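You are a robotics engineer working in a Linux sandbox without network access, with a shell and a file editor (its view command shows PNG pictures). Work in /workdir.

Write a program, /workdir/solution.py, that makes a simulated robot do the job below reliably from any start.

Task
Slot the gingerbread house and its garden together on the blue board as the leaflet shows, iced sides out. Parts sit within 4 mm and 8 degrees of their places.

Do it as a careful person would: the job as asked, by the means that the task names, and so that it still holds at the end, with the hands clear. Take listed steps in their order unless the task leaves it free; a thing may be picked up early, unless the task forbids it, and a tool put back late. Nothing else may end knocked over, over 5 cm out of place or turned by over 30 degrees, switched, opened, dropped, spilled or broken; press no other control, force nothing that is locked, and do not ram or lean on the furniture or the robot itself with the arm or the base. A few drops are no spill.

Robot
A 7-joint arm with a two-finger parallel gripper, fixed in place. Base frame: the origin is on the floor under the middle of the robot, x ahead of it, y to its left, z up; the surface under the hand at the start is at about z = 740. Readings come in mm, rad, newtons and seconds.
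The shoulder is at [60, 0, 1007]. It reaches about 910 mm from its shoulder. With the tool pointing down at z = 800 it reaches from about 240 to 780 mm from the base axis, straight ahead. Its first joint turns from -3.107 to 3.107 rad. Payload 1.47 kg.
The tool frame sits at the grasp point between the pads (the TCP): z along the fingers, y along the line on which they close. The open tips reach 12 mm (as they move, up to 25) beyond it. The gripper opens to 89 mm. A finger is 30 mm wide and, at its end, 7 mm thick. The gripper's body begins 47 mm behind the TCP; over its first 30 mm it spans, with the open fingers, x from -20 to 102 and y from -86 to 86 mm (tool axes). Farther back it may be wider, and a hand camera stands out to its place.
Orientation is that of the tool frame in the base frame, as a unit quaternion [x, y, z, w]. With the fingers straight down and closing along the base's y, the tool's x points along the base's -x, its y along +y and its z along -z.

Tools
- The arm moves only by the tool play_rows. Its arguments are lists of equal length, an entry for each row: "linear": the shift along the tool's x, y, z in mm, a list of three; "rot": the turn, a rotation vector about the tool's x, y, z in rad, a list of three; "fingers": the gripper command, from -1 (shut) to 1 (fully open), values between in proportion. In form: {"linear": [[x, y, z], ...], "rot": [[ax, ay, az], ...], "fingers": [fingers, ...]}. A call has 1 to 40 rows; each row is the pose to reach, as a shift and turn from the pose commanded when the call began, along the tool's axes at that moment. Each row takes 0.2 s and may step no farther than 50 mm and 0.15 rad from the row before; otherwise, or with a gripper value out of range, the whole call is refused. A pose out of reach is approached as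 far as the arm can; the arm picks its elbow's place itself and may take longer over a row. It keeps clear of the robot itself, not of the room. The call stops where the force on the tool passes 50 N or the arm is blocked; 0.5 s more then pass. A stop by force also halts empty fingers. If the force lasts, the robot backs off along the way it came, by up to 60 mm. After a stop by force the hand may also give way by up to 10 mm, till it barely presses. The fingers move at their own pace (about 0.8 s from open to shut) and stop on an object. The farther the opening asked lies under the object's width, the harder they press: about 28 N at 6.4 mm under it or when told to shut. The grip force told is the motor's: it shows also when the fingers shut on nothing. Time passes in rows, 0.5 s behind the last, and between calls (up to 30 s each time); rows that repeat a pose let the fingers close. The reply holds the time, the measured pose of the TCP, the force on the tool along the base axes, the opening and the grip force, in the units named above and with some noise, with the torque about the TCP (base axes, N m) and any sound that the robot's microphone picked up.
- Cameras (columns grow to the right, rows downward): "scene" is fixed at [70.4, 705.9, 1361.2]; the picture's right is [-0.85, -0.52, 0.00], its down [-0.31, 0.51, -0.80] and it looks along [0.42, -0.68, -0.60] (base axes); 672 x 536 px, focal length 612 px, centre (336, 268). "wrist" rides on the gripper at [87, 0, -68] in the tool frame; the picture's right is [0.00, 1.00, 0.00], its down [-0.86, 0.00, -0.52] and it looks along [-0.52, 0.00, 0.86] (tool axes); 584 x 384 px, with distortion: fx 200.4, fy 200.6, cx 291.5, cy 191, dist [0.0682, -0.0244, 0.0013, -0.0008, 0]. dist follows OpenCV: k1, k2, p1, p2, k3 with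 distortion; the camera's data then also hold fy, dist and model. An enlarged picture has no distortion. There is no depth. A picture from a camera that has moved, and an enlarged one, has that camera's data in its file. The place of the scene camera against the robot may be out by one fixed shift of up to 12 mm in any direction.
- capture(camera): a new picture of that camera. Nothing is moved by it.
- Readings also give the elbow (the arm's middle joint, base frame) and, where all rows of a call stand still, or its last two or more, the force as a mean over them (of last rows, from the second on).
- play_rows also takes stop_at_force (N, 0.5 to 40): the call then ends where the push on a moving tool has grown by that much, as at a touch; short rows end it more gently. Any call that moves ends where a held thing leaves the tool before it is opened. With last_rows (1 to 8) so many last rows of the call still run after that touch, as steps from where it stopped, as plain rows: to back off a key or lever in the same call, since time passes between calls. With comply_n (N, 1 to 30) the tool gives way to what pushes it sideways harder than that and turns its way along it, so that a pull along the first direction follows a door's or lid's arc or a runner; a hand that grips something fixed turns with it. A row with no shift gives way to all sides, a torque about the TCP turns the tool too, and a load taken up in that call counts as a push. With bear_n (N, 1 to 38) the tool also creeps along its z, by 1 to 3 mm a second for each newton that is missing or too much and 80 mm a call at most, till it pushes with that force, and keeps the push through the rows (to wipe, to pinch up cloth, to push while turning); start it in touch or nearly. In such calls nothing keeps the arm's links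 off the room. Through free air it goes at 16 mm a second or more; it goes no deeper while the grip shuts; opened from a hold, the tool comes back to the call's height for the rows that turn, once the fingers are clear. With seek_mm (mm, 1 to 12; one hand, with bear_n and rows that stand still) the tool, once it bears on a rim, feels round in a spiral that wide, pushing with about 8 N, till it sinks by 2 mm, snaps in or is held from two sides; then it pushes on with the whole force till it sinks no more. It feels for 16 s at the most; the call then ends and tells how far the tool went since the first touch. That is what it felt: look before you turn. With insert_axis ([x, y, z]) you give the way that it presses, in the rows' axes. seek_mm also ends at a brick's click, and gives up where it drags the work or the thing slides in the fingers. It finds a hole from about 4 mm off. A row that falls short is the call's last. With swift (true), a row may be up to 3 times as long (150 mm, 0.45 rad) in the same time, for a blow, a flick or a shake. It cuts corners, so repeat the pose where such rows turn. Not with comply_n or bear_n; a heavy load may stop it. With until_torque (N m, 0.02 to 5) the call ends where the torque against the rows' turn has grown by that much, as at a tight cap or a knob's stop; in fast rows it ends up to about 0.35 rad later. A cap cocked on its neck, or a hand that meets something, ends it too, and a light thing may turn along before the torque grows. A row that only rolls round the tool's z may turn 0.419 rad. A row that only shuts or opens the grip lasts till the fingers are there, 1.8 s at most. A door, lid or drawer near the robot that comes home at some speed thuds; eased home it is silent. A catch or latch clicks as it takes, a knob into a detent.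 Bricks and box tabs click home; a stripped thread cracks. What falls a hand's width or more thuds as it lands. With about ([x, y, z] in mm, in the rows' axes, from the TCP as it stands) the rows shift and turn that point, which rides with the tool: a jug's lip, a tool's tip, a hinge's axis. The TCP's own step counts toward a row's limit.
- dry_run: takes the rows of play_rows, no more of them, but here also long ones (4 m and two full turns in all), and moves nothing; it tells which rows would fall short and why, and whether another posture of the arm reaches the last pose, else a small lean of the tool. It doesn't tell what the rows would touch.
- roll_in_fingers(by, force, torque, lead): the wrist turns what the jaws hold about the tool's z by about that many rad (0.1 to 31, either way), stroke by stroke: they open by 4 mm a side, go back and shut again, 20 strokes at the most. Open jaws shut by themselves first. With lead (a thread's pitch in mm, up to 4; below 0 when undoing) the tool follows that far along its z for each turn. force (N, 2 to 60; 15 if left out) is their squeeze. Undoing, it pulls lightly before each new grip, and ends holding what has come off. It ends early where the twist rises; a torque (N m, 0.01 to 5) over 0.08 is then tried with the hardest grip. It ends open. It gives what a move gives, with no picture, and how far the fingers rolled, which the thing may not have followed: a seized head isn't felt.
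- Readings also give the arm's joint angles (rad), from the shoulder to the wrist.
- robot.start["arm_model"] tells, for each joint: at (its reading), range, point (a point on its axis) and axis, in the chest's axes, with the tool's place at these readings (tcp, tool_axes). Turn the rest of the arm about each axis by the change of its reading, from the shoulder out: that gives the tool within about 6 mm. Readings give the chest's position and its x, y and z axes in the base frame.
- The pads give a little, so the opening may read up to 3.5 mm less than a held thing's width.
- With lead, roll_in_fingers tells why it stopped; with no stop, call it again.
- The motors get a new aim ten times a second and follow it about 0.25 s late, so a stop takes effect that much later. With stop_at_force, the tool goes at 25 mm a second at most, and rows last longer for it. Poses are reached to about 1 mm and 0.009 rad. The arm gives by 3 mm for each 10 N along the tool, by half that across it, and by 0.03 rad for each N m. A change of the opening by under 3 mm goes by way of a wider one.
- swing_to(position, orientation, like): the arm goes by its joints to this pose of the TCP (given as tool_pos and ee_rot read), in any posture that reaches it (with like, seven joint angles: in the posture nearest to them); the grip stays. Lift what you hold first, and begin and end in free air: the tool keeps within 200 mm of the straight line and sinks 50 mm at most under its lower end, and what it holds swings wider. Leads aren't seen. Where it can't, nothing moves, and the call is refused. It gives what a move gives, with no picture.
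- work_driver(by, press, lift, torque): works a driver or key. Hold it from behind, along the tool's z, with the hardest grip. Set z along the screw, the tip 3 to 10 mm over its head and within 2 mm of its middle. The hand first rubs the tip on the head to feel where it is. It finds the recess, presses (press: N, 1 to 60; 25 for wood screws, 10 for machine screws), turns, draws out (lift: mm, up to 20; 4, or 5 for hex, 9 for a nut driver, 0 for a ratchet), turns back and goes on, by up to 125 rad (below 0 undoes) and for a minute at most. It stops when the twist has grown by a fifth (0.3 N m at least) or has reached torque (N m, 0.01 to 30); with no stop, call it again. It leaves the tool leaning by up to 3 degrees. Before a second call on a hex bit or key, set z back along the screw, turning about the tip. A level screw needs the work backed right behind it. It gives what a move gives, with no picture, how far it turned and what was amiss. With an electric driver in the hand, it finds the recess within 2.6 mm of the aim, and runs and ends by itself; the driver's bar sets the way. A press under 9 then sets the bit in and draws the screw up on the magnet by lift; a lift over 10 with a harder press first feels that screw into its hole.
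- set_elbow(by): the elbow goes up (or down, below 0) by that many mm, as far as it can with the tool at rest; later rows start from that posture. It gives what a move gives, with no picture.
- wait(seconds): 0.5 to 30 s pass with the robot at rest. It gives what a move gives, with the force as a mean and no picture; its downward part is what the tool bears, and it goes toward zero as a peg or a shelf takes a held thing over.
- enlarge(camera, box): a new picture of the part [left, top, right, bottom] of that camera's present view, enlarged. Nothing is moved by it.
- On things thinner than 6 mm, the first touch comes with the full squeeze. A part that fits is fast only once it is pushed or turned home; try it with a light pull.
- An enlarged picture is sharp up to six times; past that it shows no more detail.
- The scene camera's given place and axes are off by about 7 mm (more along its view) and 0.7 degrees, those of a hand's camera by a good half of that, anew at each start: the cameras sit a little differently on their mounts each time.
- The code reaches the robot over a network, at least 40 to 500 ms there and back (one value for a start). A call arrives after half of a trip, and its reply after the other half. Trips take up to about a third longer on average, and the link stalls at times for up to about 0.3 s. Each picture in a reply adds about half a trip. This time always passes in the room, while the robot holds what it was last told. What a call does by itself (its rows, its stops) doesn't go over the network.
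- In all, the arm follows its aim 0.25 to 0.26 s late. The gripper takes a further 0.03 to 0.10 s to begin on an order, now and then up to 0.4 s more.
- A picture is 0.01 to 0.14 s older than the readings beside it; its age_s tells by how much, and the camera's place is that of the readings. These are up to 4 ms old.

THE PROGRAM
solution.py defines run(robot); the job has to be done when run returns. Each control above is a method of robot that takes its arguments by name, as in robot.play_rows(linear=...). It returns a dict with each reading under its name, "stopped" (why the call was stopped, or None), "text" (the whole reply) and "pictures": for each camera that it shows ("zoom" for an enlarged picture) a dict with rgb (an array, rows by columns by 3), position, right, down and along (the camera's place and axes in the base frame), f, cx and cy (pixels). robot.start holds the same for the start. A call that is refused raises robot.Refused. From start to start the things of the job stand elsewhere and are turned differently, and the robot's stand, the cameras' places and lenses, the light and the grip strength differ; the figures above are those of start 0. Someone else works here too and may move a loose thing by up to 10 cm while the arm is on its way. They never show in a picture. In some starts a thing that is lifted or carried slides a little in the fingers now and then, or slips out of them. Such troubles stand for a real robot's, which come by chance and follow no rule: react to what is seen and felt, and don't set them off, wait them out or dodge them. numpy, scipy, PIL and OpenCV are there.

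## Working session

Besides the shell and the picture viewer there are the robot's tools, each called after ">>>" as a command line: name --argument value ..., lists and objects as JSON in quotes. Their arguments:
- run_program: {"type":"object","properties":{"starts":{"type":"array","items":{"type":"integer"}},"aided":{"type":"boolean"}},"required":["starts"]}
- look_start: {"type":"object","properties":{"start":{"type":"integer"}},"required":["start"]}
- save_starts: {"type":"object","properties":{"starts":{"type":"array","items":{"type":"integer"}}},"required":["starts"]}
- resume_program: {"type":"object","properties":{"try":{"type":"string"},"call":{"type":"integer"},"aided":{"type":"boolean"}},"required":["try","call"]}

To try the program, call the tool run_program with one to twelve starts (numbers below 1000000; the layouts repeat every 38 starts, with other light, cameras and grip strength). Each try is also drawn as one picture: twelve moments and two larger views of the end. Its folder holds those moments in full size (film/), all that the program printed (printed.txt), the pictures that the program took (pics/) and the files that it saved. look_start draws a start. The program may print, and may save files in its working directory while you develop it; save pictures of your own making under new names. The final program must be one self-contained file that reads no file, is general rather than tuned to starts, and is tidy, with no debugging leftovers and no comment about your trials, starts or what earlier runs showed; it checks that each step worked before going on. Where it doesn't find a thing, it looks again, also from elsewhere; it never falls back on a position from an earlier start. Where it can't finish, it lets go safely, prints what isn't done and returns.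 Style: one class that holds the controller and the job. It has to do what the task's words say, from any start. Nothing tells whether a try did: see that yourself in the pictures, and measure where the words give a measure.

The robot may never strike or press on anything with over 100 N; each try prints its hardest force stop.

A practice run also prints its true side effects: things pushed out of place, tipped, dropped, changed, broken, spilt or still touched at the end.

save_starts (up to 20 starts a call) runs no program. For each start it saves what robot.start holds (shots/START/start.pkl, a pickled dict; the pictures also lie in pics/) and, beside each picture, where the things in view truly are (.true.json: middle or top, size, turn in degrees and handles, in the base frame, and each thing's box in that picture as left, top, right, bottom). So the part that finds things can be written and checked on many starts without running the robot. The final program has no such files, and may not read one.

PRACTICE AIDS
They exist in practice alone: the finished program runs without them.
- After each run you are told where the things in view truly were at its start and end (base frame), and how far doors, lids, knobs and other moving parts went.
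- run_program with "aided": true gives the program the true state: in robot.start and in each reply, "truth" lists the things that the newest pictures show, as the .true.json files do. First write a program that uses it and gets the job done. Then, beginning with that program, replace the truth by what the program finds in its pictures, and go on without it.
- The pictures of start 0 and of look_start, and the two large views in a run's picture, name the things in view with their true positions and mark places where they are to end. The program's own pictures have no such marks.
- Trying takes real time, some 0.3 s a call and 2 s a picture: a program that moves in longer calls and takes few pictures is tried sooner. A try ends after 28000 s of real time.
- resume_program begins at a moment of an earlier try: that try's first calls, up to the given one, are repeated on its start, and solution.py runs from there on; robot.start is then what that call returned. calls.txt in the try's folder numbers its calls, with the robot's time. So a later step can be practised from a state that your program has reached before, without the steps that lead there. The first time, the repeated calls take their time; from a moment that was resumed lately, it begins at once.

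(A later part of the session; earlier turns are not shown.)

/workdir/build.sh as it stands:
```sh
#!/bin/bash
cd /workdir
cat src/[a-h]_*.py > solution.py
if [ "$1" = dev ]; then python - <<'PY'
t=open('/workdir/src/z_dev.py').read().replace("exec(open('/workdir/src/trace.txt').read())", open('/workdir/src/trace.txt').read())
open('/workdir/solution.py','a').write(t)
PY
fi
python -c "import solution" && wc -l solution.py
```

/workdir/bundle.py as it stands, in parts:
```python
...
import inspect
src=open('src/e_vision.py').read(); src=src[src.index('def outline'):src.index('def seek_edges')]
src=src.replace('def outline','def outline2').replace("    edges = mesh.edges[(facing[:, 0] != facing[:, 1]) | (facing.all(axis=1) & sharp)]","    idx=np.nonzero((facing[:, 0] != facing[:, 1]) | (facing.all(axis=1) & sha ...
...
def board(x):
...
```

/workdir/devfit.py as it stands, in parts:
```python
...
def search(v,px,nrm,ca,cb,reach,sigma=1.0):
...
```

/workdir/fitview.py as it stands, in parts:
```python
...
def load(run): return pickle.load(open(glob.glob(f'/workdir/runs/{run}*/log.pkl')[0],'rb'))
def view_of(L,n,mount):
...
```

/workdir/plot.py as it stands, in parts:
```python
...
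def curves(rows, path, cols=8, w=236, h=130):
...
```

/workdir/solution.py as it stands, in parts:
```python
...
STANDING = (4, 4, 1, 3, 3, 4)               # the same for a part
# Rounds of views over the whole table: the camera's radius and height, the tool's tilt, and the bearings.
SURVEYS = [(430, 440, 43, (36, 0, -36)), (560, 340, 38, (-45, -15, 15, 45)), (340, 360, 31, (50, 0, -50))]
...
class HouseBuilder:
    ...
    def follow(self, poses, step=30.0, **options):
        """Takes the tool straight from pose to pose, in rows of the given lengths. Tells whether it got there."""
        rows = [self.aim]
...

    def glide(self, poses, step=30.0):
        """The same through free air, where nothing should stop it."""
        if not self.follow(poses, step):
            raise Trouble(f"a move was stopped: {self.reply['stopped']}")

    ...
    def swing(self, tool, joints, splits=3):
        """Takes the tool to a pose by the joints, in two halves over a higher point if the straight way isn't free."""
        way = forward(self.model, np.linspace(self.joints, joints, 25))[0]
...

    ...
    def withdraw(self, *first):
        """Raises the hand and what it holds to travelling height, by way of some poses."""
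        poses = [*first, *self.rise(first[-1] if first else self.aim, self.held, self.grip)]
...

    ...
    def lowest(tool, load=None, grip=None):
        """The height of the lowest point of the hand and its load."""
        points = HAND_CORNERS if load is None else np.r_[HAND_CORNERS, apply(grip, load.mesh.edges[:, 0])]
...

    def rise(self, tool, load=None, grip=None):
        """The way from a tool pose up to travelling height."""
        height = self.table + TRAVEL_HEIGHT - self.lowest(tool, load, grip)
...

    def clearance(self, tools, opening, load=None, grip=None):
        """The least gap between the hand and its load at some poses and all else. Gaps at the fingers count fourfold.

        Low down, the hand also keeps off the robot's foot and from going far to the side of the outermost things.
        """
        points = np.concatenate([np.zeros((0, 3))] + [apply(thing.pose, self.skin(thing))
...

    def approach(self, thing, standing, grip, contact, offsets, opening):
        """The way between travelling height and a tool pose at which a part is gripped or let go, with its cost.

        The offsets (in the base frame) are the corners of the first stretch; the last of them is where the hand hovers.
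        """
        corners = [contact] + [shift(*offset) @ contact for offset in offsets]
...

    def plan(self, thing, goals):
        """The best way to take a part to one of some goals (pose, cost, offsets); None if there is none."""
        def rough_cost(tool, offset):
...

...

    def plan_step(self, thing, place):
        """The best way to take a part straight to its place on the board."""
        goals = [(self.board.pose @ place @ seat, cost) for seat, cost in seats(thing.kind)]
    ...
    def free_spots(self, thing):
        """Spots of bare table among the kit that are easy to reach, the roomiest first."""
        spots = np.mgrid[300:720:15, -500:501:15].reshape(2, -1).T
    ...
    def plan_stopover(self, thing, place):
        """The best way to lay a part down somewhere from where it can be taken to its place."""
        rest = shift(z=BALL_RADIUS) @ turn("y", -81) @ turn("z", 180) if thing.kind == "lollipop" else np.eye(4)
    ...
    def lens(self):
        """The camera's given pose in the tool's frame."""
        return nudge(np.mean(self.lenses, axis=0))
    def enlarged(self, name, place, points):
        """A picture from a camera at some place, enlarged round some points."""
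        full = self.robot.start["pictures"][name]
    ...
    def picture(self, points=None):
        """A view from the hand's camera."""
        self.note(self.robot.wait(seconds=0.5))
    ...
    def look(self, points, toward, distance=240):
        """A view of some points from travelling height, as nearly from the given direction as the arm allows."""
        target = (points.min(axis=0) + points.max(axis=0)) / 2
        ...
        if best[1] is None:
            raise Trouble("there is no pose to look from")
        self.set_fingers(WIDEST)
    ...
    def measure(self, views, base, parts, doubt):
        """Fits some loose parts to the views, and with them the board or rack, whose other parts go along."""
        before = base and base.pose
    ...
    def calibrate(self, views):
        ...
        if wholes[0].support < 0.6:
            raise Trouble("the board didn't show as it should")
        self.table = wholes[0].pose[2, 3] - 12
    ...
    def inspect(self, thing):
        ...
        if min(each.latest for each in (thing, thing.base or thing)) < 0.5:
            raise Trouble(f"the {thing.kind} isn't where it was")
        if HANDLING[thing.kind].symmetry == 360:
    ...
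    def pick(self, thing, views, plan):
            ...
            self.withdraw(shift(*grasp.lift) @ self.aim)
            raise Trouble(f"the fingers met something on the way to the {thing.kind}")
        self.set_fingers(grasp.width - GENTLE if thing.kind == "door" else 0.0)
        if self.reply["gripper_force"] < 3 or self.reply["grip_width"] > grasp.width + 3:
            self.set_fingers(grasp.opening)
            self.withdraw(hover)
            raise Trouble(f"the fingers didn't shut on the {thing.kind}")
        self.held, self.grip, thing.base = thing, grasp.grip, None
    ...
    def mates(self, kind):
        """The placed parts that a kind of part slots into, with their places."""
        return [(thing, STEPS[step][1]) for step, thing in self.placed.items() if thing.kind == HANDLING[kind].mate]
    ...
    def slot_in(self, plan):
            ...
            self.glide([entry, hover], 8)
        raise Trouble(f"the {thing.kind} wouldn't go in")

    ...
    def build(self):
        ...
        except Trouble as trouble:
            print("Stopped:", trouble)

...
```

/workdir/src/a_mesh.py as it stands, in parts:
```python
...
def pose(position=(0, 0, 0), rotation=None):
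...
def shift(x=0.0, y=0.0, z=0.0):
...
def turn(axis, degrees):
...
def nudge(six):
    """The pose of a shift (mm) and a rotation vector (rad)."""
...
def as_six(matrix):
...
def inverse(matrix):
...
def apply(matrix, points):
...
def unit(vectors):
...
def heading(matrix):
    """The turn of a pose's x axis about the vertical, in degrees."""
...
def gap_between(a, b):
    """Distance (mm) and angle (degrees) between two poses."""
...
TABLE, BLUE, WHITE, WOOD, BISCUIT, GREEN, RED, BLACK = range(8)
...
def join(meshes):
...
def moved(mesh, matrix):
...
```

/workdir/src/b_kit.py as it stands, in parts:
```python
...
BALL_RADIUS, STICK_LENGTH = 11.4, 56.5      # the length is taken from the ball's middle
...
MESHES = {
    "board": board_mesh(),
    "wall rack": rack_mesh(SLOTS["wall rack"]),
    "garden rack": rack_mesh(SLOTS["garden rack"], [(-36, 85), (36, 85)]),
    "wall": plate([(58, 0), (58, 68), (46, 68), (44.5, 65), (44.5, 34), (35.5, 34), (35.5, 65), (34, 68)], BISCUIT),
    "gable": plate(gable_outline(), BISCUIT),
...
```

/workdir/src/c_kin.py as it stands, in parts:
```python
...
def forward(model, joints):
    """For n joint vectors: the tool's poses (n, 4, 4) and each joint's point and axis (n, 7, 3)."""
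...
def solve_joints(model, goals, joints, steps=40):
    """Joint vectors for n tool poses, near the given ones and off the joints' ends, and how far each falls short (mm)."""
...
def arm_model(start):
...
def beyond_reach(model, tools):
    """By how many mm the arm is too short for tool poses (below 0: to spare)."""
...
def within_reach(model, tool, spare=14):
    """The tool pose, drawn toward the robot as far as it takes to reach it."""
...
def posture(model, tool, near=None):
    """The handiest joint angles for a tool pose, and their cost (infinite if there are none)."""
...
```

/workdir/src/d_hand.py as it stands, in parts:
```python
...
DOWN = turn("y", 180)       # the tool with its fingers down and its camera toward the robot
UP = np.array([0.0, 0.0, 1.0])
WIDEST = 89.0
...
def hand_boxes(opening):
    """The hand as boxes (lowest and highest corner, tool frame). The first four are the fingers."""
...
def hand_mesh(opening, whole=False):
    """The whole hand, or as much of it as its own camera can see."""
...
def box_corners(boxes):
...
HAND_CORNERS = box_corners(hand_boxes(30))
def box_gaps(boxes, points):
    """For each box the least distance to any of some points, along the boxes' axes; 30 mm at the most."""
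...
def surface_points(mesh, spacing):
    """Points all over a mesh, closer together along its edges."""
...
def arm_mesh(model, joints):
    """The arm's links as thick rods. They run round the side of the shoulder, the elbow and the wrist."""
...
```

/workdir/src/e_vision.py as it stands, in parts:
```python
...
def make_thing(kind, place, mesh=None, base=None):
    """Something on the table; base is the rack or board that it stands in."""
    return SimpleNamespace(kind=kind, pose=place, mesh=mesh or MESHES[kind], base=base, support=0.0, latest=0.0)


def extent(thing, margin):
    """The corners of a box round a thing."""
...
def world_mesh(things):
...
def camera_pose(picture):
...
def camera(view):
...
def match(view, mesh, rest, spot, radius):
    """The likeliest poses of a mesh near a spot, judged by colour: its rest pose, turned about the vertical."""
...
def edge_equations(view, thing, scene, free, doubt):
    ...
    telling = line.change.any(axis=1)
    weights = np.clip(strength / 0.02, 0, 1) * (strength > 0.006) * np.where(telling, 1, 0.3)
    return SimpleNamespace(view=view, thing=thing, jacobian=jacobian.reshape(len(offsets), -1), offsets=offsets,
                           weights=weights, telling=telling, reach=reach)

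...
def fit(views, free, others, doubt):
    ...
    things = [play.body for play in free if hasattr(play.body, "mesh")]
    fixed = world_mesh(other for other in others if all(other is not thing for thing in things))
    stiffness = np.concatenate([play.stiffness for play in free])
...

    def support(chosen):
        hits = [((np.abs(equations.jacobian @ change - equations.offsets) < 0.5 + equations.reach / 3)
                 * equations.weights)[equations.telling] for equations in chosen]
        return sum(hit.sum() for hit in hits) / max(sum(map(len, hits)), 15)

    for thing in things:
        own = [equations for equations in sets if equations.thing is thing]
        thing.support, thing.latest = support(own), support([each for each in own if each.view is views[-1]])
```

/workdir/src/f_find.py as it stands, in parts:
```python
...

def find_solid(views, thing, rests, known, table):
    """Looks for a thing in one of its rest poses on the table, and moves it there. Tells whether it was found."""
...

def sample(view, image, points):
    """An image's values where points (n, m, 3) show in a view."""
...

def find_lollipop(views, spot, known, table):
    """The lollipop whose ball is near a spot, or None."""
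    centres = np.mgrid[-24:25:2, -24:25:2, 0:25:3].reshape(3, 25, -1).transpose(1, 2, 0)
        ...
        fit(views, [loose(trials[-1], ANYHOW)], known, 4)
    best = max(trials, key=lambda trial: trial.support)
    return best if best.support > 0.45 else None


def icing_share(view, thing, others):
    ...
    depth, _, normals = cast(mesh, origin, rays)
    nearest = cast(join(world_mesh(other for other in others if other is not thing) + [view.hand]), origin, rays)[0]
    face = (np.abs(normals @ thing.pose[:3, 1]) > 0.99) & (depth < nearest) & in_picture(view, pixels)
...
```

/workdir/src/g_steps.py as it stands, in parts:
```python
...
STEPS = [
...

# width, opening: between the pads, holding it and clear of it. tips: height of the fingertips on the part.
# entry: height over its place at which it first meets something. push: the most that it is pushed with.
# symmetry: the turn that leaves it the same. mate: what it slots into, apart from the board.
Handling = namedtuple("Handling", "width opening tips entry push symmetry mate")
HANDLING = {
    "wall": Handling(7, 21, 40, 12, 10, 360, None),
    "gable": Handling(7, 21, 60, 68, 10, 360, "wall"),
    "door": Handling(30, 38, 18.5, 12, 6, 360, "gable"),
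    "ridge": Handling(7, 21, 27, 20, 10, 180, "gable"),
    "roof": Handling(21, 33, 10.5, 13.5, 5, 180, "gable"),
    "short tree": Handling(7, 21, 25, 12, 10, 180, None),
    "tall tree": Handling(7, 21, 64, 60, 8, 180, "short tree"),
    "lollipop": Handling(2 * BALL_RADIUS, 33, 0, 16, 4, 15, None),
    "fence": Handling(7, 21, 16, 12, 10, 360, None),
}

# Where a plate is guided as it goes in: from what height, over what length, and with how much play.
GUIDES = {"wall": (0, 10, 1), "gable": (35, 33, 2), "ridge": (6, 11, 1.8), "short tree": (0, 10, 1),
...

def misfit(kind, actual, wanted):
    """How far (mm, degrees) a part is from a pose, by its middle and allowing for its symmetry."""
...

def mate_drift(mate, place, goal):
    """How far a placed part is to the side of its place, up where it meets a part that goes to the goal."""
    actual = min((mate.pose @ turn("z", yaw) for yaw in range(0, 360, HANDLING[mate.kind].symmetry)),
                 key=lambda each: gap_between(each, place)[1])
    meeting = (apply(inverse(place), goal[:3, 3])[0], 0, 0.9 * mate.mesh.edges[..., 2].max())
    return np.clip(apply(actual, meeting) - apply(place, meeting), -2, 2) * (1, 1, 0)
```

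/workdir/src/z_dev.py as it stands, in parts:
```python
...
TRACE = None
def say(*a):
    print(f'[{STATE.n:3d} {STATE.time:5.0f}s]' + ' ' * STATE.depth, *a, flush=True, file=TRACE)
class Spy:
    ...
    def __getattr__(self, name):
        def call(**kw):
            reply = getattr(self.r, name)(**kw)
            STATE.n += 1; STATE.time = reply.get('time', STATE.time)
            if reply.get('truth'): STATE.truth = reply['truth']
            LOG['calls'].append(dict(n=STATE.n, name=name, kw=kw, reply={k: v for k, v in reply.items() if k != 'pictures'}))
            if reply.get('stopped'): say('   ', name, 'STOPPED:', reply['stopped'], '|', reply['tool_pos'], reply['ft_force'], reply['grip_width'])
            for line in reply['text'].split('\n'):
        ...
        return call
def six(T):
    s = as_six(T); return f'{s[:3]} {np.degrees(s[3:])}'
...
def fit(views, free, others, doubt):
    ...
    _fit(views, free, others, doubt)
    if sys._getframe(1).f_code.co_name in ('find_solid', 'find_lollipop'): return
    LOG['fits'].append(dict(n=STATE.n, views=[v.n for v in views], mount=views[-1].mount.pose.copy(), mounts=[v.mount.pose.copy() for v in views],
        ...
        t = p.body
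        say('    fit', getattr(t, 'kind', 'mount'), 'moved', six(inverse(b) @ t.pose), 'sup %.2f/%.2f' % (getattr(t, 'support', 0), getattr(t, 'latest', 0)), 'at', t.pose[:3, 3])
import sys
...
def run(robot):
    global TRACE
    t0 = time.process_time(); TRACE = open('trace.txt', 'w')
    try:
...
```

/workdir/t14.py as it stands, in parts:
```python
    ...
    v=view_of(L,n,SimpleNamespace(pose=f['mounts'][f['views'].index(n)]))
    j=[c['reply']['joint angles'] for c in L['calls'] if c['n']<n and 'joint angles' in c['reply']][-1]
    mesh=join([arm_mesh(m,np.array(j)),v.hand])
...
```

View /workdir/v/a.jpg

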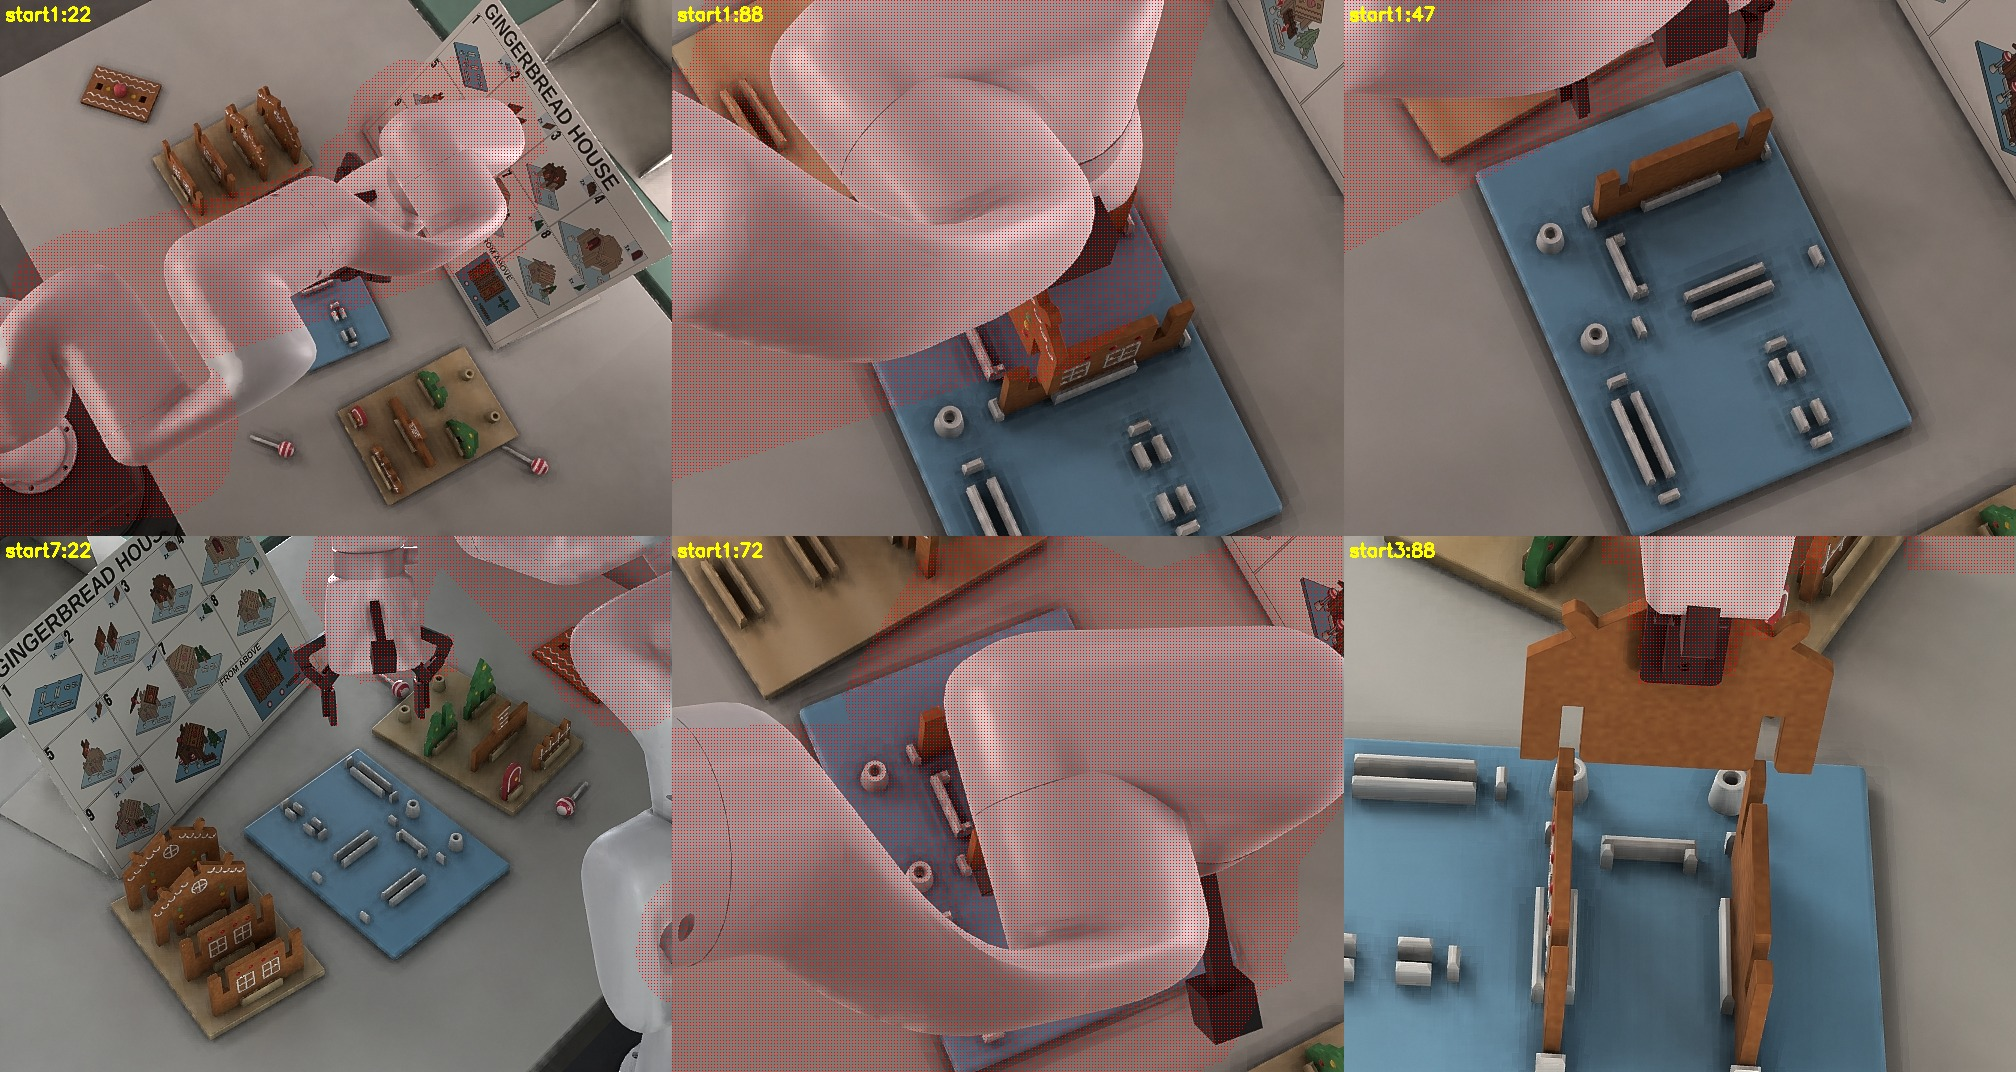

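```bash
cd /workdir; python - <<'E'
s=open('src/e_vision.py').read()
old=s[s.index('    def support(chosen):'):]
new='''    def support(chosen):
        hits = [((np.abs(equations.jacobian @ change - equations.offsets) < 0.5 + equations.reach / 3)
                 * equations.weights)[equations.telling] for equations in chosen]
        return sum(hit.sum() for hit in hits) / max(sum(map(len, hits)), 15)

    for thing in things:
        own = [equations for equations in sets if equations.thing is thing]
        thing.support, thing.latest = support(own), support([each for each in own if each.view is views[-1]])
        thing.merit = sum((each.strength * np.exp(-(each.jacobian @ change - each.offsets) ** 2) - 0.3).sum()
                          for each in own)
'''
s=s.replace(old,new)
s=s.replace('''    weights = np.clip(strength / 0.02, 0, 1) * (strength > 0.006) * np.where(telling, 1, 0.3)
''','''    strength = np.clip(strength / 0.02, 0, 1) * (strength > 0.006)
''').replace("weights=weights, telling=telling, reach=reach)","strength=strength, weights=strength * np.where(telling, 1, 0.3), telling=telling, reach=reach)")
open('src/e_vision.py','w').write(s)
E
cat > t12.py <<'E'
import sys; from fitview import *
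exec(open('/workdir/src/g_steps.py').read())
from plot import curves
N={'wall':'gingerbread side wall','gable':'gingerbread gable','roof':'gingerbread roof panel','lollipop':'striped lollipop','ridge':'chimney ridge','door':'biscuit door','fence':'gingerbread fence','short tree':'short tree half','tall tree':'tall tree half'}
rows=[]
for run in sys.argv[1:]:
    L=load(run); last=None
    for f in L['fits']:
        if len(f['free'])>2 and f['free'][0][0]=='board' and L['views'][f['views'][-1]]['width']<40:
            k,b,p=f['free'][1]; m=MESHES[k]; mid=(m.edges.min(axis=(0,1))+m.edges.max(axis=(0,1)))/2
            if last and f['n']-last<8 and len(rows)%3: last=f['n']; continue
            last=f['n']
            vs=[view_of(L,n,SimpleNamespace(pose=mm)) for n,mm in zip(f['views'],f.get('mounts',[f['mount']]))]; v=vs[-1]
            c0=apply(b,mid)
            t=min([t for t in v.truth if t['name']==N[k]],key=lambda t:np.linalg.norm(np.array(t['centre'])-c0))
            true=c0[2]-t['centre'][2]
            others=[make_thing(kk,pp) for kk,_,pp in f['free'][:1]+f['free'][2:] if kk!='mount']+[make_thing(kk,pp) for kk,pp in f['others']]
            S=np.arange(-4,34,2.); t0=time.time(); out=[]; est=[]
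            for views in ([v],vs):
                sc=[];zz=[]
                for s in S:
                    th=make_thing(k,shift(z=-s)@b)
                    fit(views,[loose(th,(0.5,0.3,0.7,0.3,0.5,0.3),v.tool)],others,1.0); sc.append(th.merit); zz.append(c0[2]-apply(th.pose,mid)[2])
                out.append(sc); est.append(zz[np.argmax(sc)])
            rows.append((f'{run[4:]}:{f["n"]} {k}',S,np.array(out),true)); print(rows[-1][0],'true %.1f est'%true,np.round(est,1),'%.1fs'%(time.time()-t0))
curves(rows,'v/a.png')
E
python t12.py 023_start1 023_start5 023_start6 023_start7 020_start2 2>&1 | tail -50
```

```text
start1:38 wall true 0.3 est [-0.5 -0.5] 1.2s
start1:63 wall true -0.0 est [-1.5 -1.5] 1.3s
start1:88 gable true 4.8 est [2.4 2.5] 1.3s
start1:94 gable true 9.7 est [6.1 8. ] 1.3s
start5:38 wall true 0.1 est [-0.1 -0.7] 1.0s
start5:63 wall true 8.2 est [7.9 7. ] 1.1s
start5:88 gable true -0.3 est [ 0.1 -1.4] 1.4s
start5:113 gable true 23.2 est [23.4 22.4] 1.4s
start6:38 wall true 5.8 est [5.7 4.1] 1.1s
start6:63 wall true 8.5 est [6.5 7.2] 1.1s
start7:38 wall true -0.2 est [ 0.2 -0.5] 1.1s
start7:63 wall true 1.0 est [1.8 0.7] 1.1s
start7:88 gable true -0.4 est [ 0.1 -0.6] 1.3s
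start7:113 gable true -1.6 est [-1.4 -1.6] 1.4s
start7:138 door true -0.9 est [-0.9 -1. ] 0.7s
start7:163 ridge true -1.7 est [-1.8 -1.6] 1.0s
start7:188 roof true -0.4 est [-0.7 -1. ] 1.9s
start7:213 roof true 1.1 est [0.8 0.5] 2.0s
start7:238 short tree true 0.3 est [ 0.4 -0.1] 0.9s
start7:263 tall tree true -1.1 est [12.2 -1.6] 0.9s
start7:292 lollipop true -0.2 est [0.3 0.5] 1.6s
start7:321 lollipop true 1.6 est [1.4 1.3] 1.5s
start7:346 fence true -0.3 est [ 0.3 -0.6] 0.8s
start2:38 wall true 0.2 est [ 0.1 -0.3] 1.1s
start2:63 wall true -0.4 est [-0.2 -1. ] 1.1s
start2:88 gable true 0.3 est [ 0.3 -0.7] 1.3s
start2:113 gable true -0.4 est [-1.5 -1.5] 1.3s
start2:138 door true -0.3 est [-0.4 -0.4] 0.7s
start2:163 ridge true -0.4 est [ 0.3 -1.2] 1.0s
start2:188 roof true -0.9 est [-0.8 -1. ] 1.8s
start2:213 roof true 4.3 est [3.5 4.2] 1.9s
start2:238 short tree true -1.0 est [-1.3 -1.7] 1.0s
start2:263 tall tree true -1.3 est [14.2 -1.9] 1.0s
start2:291 lollipop true 0.1 est [0.5 0.4] 1.6s
start2:320 lollipop true -0.7 est [-0.2 -0.2] 1.4s
start2:351 fence true -0.3 est [ 0.1 -0.4] 0.9s
```

View /workdir/v/a.png

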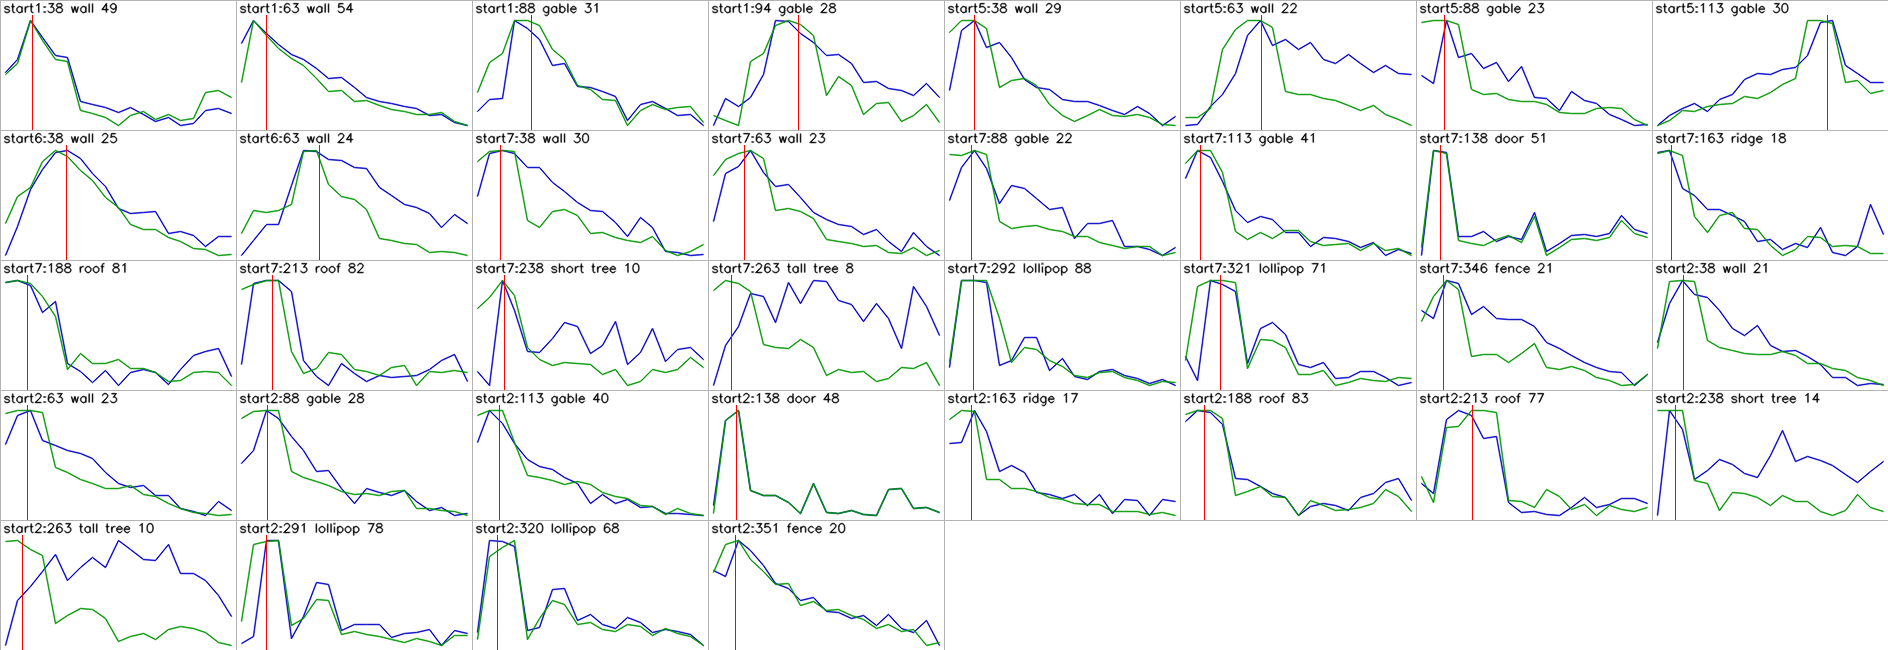

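```bash
cd /workdir; cat > sup.py <<'E'
import sys,re,glob,collections,numpy as np
D=collections.defaultdict(list)
for pat in sys.argv[1:]:
  for f in sorted(glob.glob(f'runs/{pat}*/trace.txt')):
    ctx=''
    for l in open(f):
        m=re.match(r'\[.*?\]\s+(inspect|examine|pick|line_up|check|sits|calibrate|review)\b ?(?:\d+ )?(.*)',l)
        if m: ctx=m.group(1)
        m=re.search(r'fit (\w+(?: tree| rack)?) moved.*sup ([\d.]+)/([\d.]+)',l)
        if m and m.group(1)!='mount': D[ctx,m.group(1)].append(float(m.group(3)))
for k,v in sorted(D.items()): print('%-10s %-12s'%k,len(v),'med %.2f'%np.median(v),sorted(v)[:8])
E
python sup.py 023 020_start2
```

```text
calibrate  board        18 med 0.98 [0.08, 0.1, 0.54, 0.54, 0.97, 0.98, 0.98, 0.98]
calibrate  garden rack  12 med 0.89 [0.0, 0.0, 0.44, 0.65, 0.88, 0.89, 0.89, 0.92]
calibrate  wall rack    12 med 0.83 [0.0, 0.46, 0.6, 0.66, 0.67, 0.8, 0.87, 0.9]
check      board        26 med 0.97 [0.93, 0.94, 0.94, 0.95, 0.95, 0.95, 0.95, 0.96]
check      door         1 med 1.00 [1.0]
check      fence        1 med 0.89 [0.89]
check      gable        14 med 0.93 [0.0, 0.0, 0.79, 0.86, 0.88, 0.92, 0.93, 0.93]
check      lollipop     2 med 0.88 [0.87, 0.89]
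check      ridge        1 med 0.97 [0.97]
check      roof         2 med 0.98 [0.98, 0.99]
check      short tree   2 med 0.85 [0.82, 0.89]
check      tall tree    1 med 0.99 [0.99]
check      wall         23 med 0.98 [0.78, 0.87, 0.89, 0.91, 0.93, 0.95, 0.95, 0.95]
inspect    door         2 med 0.99 [0.98, 1.0]
inspect    fence        1 med 0.92 [0.92]
inspect    gable        9 med 0.99 [0.93, 0.96, 0.96, 0.97, 0.99, 0.99, 0.99, 0.99]
inspect    garden rack  6 med 0.85 [0.77, 0.78, 0.84, 0.86, 0.91, 0.92]
inspect    lollipop     2 med 0.92 [0.9, 0.93]
inspect    ridge        1 med 0.94 [0.94]
inspect    roof         2 med 0.95 [0.93, 0.96]
inspect    short tree   1 med 0.92 [0.92]
inspect    tall tree    1 med 0.88 [0.88]
inspect    wall         12 med 0.94 [0.92, 0.92, 0.93, 0.93, 0.93, 0.94, 0.94, 0.95]
inspect    wall rack    21 med 0.87 [0.57, 0.65, 0.75, 0.75, 0.82, 0.83, 0.83, 0.85]
line_up    board        44 med 0.94 [0.85, 0.86, 0.88, 0.88, 0.88, 0.89, 0.89, 0.9]
line_up    door         1 med 0.94 [0.94]
line_up    fence        1 med 1.00 [1.0]
line_up    gable        26 med 0.82 [0.5, 0.5, 0.53, 0.53, 0.54, 0.56, 0.59, 0.6]
line_up    lollipop     2 med 0.86 [0.83, 0.9]
line_up    ridge        1 med 0.75 [0.75]
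line_up    roof         2 med 0.93 [0.92, 0.94]
line_up    short tree   2 med 0.94 [0.88, 1.0]
line_up    tall tree    1 med 0.97 [0.97]
line_up    wall         53 med 1.00 [0.41, 0.47, 0.62, 0.74, 0.77, 0.8, 0.85, 0.86]
pick       door         2 med 0.98 [0.98, 0.98]
pick       fence        1 med 0.69 [0.69]
pick       gable        9 med 0.95 [0.75, 0.76, 0.88, 0.91, 0.95, 0.95, 0.97, 0.97]
pick       lollipop     2 med 0.94 [0.94, 0.95]
pick       ridge        1 med 0.65 [0.65]
pick       roof         2 med 0.93 [0.92, 0.93]
pick       short tree   1 med 0.70 [0.7]
pick       tall tree    1 med 0.85 [0.85]
pick       wall         12 med 0.80 [0.67, 0.73, 0.74, 0.79, 0.79, 0.8, 0.8, 0.81]
```

```bash
cd /workdir; cp -r src src_v1; python - <<'E'
s=open('src/e_vision.py').read()
s=s.replace('''    return SimpleNamespace(kind=kind, pose=place, mesh=mesh or MESHES[kind], base=base, support=0.0, latest=0.0)
''','''    return SimpleNamespace(kind=kind, pose=place, mesh=mesh or MESHES[kind], base=base, lost=False,
                           support=0.0, latest=0.0, merit=0.0)


def without(things, gone):
    return [thing for thing in things if all(thing is not other for other in gone)]
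''')
s=s.replace("fixed = world_mesh(other for other in others if all(other is not thing for thing in things))","fixed = world_mesh(without(others, things))")
s+='''

def slide_fit(views, thing, others, direction, distances):
    """Moves a thing along a direction to where it best fits the views; a long way has to fit clearly better."""
    trials = [make_thing(thing.kind, shift(*direction * distance) @ thing.pose) for distance in distances]
    for trial in trials:
        fit(views, [loose(trial, (0.6, 0.6, 0.6, 0.4, 0.4, 0.4))], without(others, [thing]), 1)
    thing.pose = trials[np.argmax([trial.merit for trial in trials] - 0.4 * np.abs(distances))].pose
'''
open('src/e_vision.py','w').write(s)

s=open('src/g_steps.py').read()
a=s.index('# width, opening: between'); b=s.index('# Where a plate is guided')
s=s[:a]+'''# width, opening: between the pads, holding it and clear of it. tips: height of the fingertips on the part.
# entry: height over its place at which it first meets something. home: the height from which it drops home by itself.
# push: the most that it is pushed with. symmetry: the turn that leaves it the same. mate: what else it slots into.
Handling = namedtuple("Handling", "width opening tips entry home push symmetry mate")
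HANDLING = {
    "wall": Handling(7, 21, 40, 12, 7, 10, 360, None),
    "gable": Handling(7, 21, 60, 68, 20, 10, 360, "wall"),
    "door": Handling(30, 38, 18.5, 12, 6, 6, 360, "gable"),
    "ridge": Handling(7, 21, 27, 20, 3.5, 10, 180, "gable"),
    "roof": Handling(21, 33, 10.5, 13.5, 3.5, 5, 180, "gable"),
    "short tree": Handling(7, 21, 25, 12, 7, 10, 180, None),
    "tall tree": Handling(7, 21, 64, 60, 20, 8, 180, "short tree"),
    "lollipop": Handling(2 * BALL_RADIUS, 33, 0, 16, 8, 4, 15, None),
    "fence": Handling(7, 21, 16, 12, 7, 10, 360, None),
}

'''+s[b:]
a=s.index('def misfit'); b=s.index('def mate_drift')
s=s[:a]+'''def turned_like(kind, place, model):
    """Of the poses that a part's symmetry makes the same as one pose, that which is turned most like another."""
    return min((place @ turn("z", yaw) for yaw in range(0, 360, HANDLING[kind].symmetry)),
               key=lambda each: gap_between(each, model)[1])


def misfit(thing, place):
    """How far (mm, degrees) a part is from a place, taken at its middle."""
    middle = shift(*(thing.mesh.edges.min(axis=(0, 1)) + thing.mesh.edges.max(axis=(0, 1))) / 2)
    distance, angle = gap_between(thing.pose @ middle, turned_like(thing.kind, place, thing.pose) @ middle)
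    return distance, np.degrees(np.arccos(min(thing.pose[:3, 2] @ place[:3, 2], 1))) if thing.kind == "lollipop" else angle


'''+s[b:]
s=s.replace('''    actual = min((mate.pose @ turn("z", yaw) for yaw in range(0, 360, HANDLING[mate.kind].symmetry)),
                 key=lambda each: gap_between(each, place)[1])
''','''    actual = turned_like(mate.kind, mate.pose, place)
''')
open('src/g_steps.py','w').write(s)

s=open('src/f_find.py').read()
s=s.replace("world_mesh(other for other in others if other is not thing)","world_mesh(without(others, [thing]))")
a=s.index('def find_solid'); b=s.index('def sample')
s=s[:a]+'''def rests(thing):
    """The ways in which a thing can lie on the table."""
    if thing.kind == "roof":
        return [np.eye(4), turn("y", 180 + 32), turn("x", 180 + 21)]
    return [turn("x", -90), turn("x", 90)] if is_part(thing) else [np.eye(4)]


def find_solid(views, thing, known, table):
    """The pose in which a thing like the given one lies on the table, or None."""
    colours = [BLUE] if BLUE in thing.mesh.colours else [WOOD, BISCUIT, GREEN, RED]
    best = SimpleNamespace(pose=None, support=0.5)
    for rest in rests(thing):
        corners = apply(rest, thing.mesh.edges[:, 0])
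        lift, size = table - corners[:, 2].min(), np.ptp(corners[:, :2], axis=0)
        middle = shift(*-(corners.min(axis=0) + corners.max(axis=0))[:2] / 2) @ rest
        patches = [(abs(np.log(area / size.prod())), view, spot)
                   for view, spot, area in unexplained(views, colours, known, lift) if area > 0.3 * size.prod()]
        tried = []
        for _, view, spot in sorted(patches, key=lambda patch: patch[0])[:8]:
            if sum(np.linalg.norm(spot - other) < 0.3 * size.max() for other in tried) > 1:
                continue
            tried.append(spot)
            for guess in match(view, thing.mesh, middle, spot, 0.3 * size.max()):
                trial = make_thing(thing.kind, guess, thing.mesh)
                fit(views, [loose(trial, ON_TABLE)], known, 0.06 * size.max() + 4)
                best = max(best, trial, key=lambda each: each.support)
            if best.support > 0.7:
                return best.pose
    return best.pose


'''+s[b:]
s=s.replace('''def find_lollipop(views, spot, known, table):
    """The lollipop whose ball is near a spot, or None."""''','''def fit_lollipop(views, spot, known, table):
    """The likeliest lollipop whose ball is near a spot."""''')
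s=s.replace('''    best = max(trials, key=lambda trial: trial.support)
    return best if best.support > 0.45 else None
''','''    return max(trials, key=lambda trial: trial.support)


def find_lollipop(views, known, table):
    """The pose of a lollipop that isn't known yet, or None."""
    patches = [patch for patch in unexplained(views, [RED], known, table + BALL_RADIUS) if patch[2] > 60]
    trials = [fit_lollipop(views, spot, known, table) for _, spot, _ in sorted(patches, key=lambda patch: abs(patch[2] - 400))[:6]]
    return max([SimpleNamespace(pose=None, support=0.5), *trials], key=lambda each: each.support).pose
''')
open('src/f_find.py','w').write(s)
E
cat > src/h_job.py <<'E'


# ---------------------------------------------------------------- the job

TRAVEL_HEIGHT = 180         # of the hand's lowest point over the table: clear of the finished house
GENTLE = 3.6                # how far the fingers are told to shut past the width of the door, which is brittle
TRIES = 6                   # for each step

# How far (mm, degrees) something may be off since it was last seen.
STEADY = (0.7, 0.7, 0.2, 0.05, 0.05, 0.3)       # the board or a rack
STANDING = (4, 4, 1, 3, 3, 4)                   # a part in a rack or on the table
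SEATED = (0.5, 0.5, 0.1, 0.5, 0.5, 0.5)         # a part in its place
LET_GO = (3, 3, 3, 4, 4, 4)                     # a part that was just put down

# Rounds of views over the whole table: the camera's radius and height, the tool's tilt, and the bearings.
SURVEYS = [(430, 440, 43, (36, 0, -36)), (560, 340, 38, (-45, -15, 15, 45)), (340, 360, 31, (50, 0, -50))]


class HouseBuilder:
    """Finds the kit with the cameras and slots it together. A step that doesn't work raises RuntimeError."""

    def __init__(self, robot):
        self.robot = robot
        self.model = arm_model(robot.start)
        self.held = self.grip = None            # the part in the fingers and its pose in the tool's frame
        self.source = None                      # where and how that part was taken
        self.note(robot.start)
        self.opening = WIDEST
        self.lenses = [as_six(inverse(self.tool) @ camera_pose(robot.start["pictures"]["wrist"]))]
        self.mount, self.tripod = SimpleNamespace(pose=np.eye(4)), SimpleNamespace(pose=np.eye(4), trusted=True)
        self.table = 740.0
        self.board, self.things, self.ground, self.skins = None, [], [], {}
        self.placed = {}                        # by the number of the step

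    # ------------------------------------------------------------ moving

    def note(self, reply, aim=None):
        """Takes in the readings after a move to an aim, and notices when the fingers have lost their part."""
        self.reply, self.joints = reply, np.array(reply["joint angles"])
        self.tool = pose(reply["tool_pos"], Rotation.from_quat(reply["ee_rot"]).as_matrix())
        self.aim = self.tool if aim is None or reply["stopped"] else aim
        if self.held and (reply["gripper_force"] < 2 or reply["grip_width"] < self.source.width / 2):
            thing, self.held, self.grip = self.held, None, None
            thing.pose, thing.base, thing.lost = self.source.goal, self.source.base, True
            raise RuntimeError(f"the {thing.kind} slipped out of the fingers")

    def follow(self, poses, step=30.0, **options):
        """Takes the tool straight from pose to pose, in rows of the given lengths. Tells whether it got there."""
        rows = [self.aim]
        for goal, length in zip(poses, np.broadcast_to(step, len(poses))):
            start, six = rows[-1], as_six(inverse(rows[-1]) @ goal)
            count = max(1, int(np.ceil(max(np.linalg.norm(six[:3]) / length, np.linalg.norm(six[3:]) / 0.1))))
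            rows += [start @ nudge(six * (k + 1) / count) for k in range(count)]
        for first in range(1, len(rows), 40):
            sixes = np.array([as_six(inverse(self.aim) @ row) for row in rows[first:first + 40]])
            self.note(self.robot.play_rows(linear=sixes[:, :3].tolist(), rot=sixes[:, 3:].tolist(),
                                           fingers=[2 * self.opening / WIDEST - 1] * len(sixes), **options),
                      self.aim @ nudge(sixes[-1]))
            if self.reply["stopped"]:
                return False
        return True

    def glide(self, poses, step=30.0):
        """The same through free air, where nothing should stop it."""
        if not self.follow(poses, step):
            raise RuntimeError(f"a move was stopped: {self.reply['stopped']}")

    def set_fingers(self, opening):
        if opening != self.opening:
            self.opening = opening
            self.follow([self.aim] * 2)

    def swing(self, tool, joints, splits=3):
        """Takes the tool to a pose by the joints, in two halves over a higher point if the straight way isn't free."""
        way = forward(self.model, np.linspace(self.joints, joints, 25))[0]
        spots = way[:, :3, 3]
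        astray = np.linalg.norm(np.cross(spots - spots[0], unit(spots[-1] - spots[0])), axis=1).max()
        heights = [self.lowest(each, self.held, self.grip) for each in way]
        if splits and (astray > 150 or min(heights) < min(heights[0], heights[-1]) - 20
                       or self.clearance(way[2:-2], self.opening, self.held, self.grip) < 10):
            middle = (self.joints + joints) / 2 - (0, 0.04 * splits, 0, 0, 0, 0, 0)
            self.swing(forward(self.model, middle)[0][0], middle, splits - 1)
            return self.swing(tool, joints, splits - 1)
        try:
            self.note(self.robot.swing_to(position=tool[:3, 3].tolist(), like=joints.tolist(),
                                          orientation=Rotation.from_matrix(tool[:3, :3]).as_quat().tolist()), tool)
        except self.robot.Refused:
            self.follow([*way[2:-2:2], tool])
        distance, angle = gap_between(self.tool, tool)
        if distance > 15 or angle > 5:
            self.aim = self.tool
            raise RuntimeError("the arm didn't get to where it should")

    def come_down(self, hover):
        """Goes down from travelling height to where the hand hovers."""
        self.glide(self.rise(hover, self.held, self.grip)[::-1] + [hover])

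    def withdraw(self, *first):
        """Raises the hand and what it holds to travelling height, by way of some poses."""
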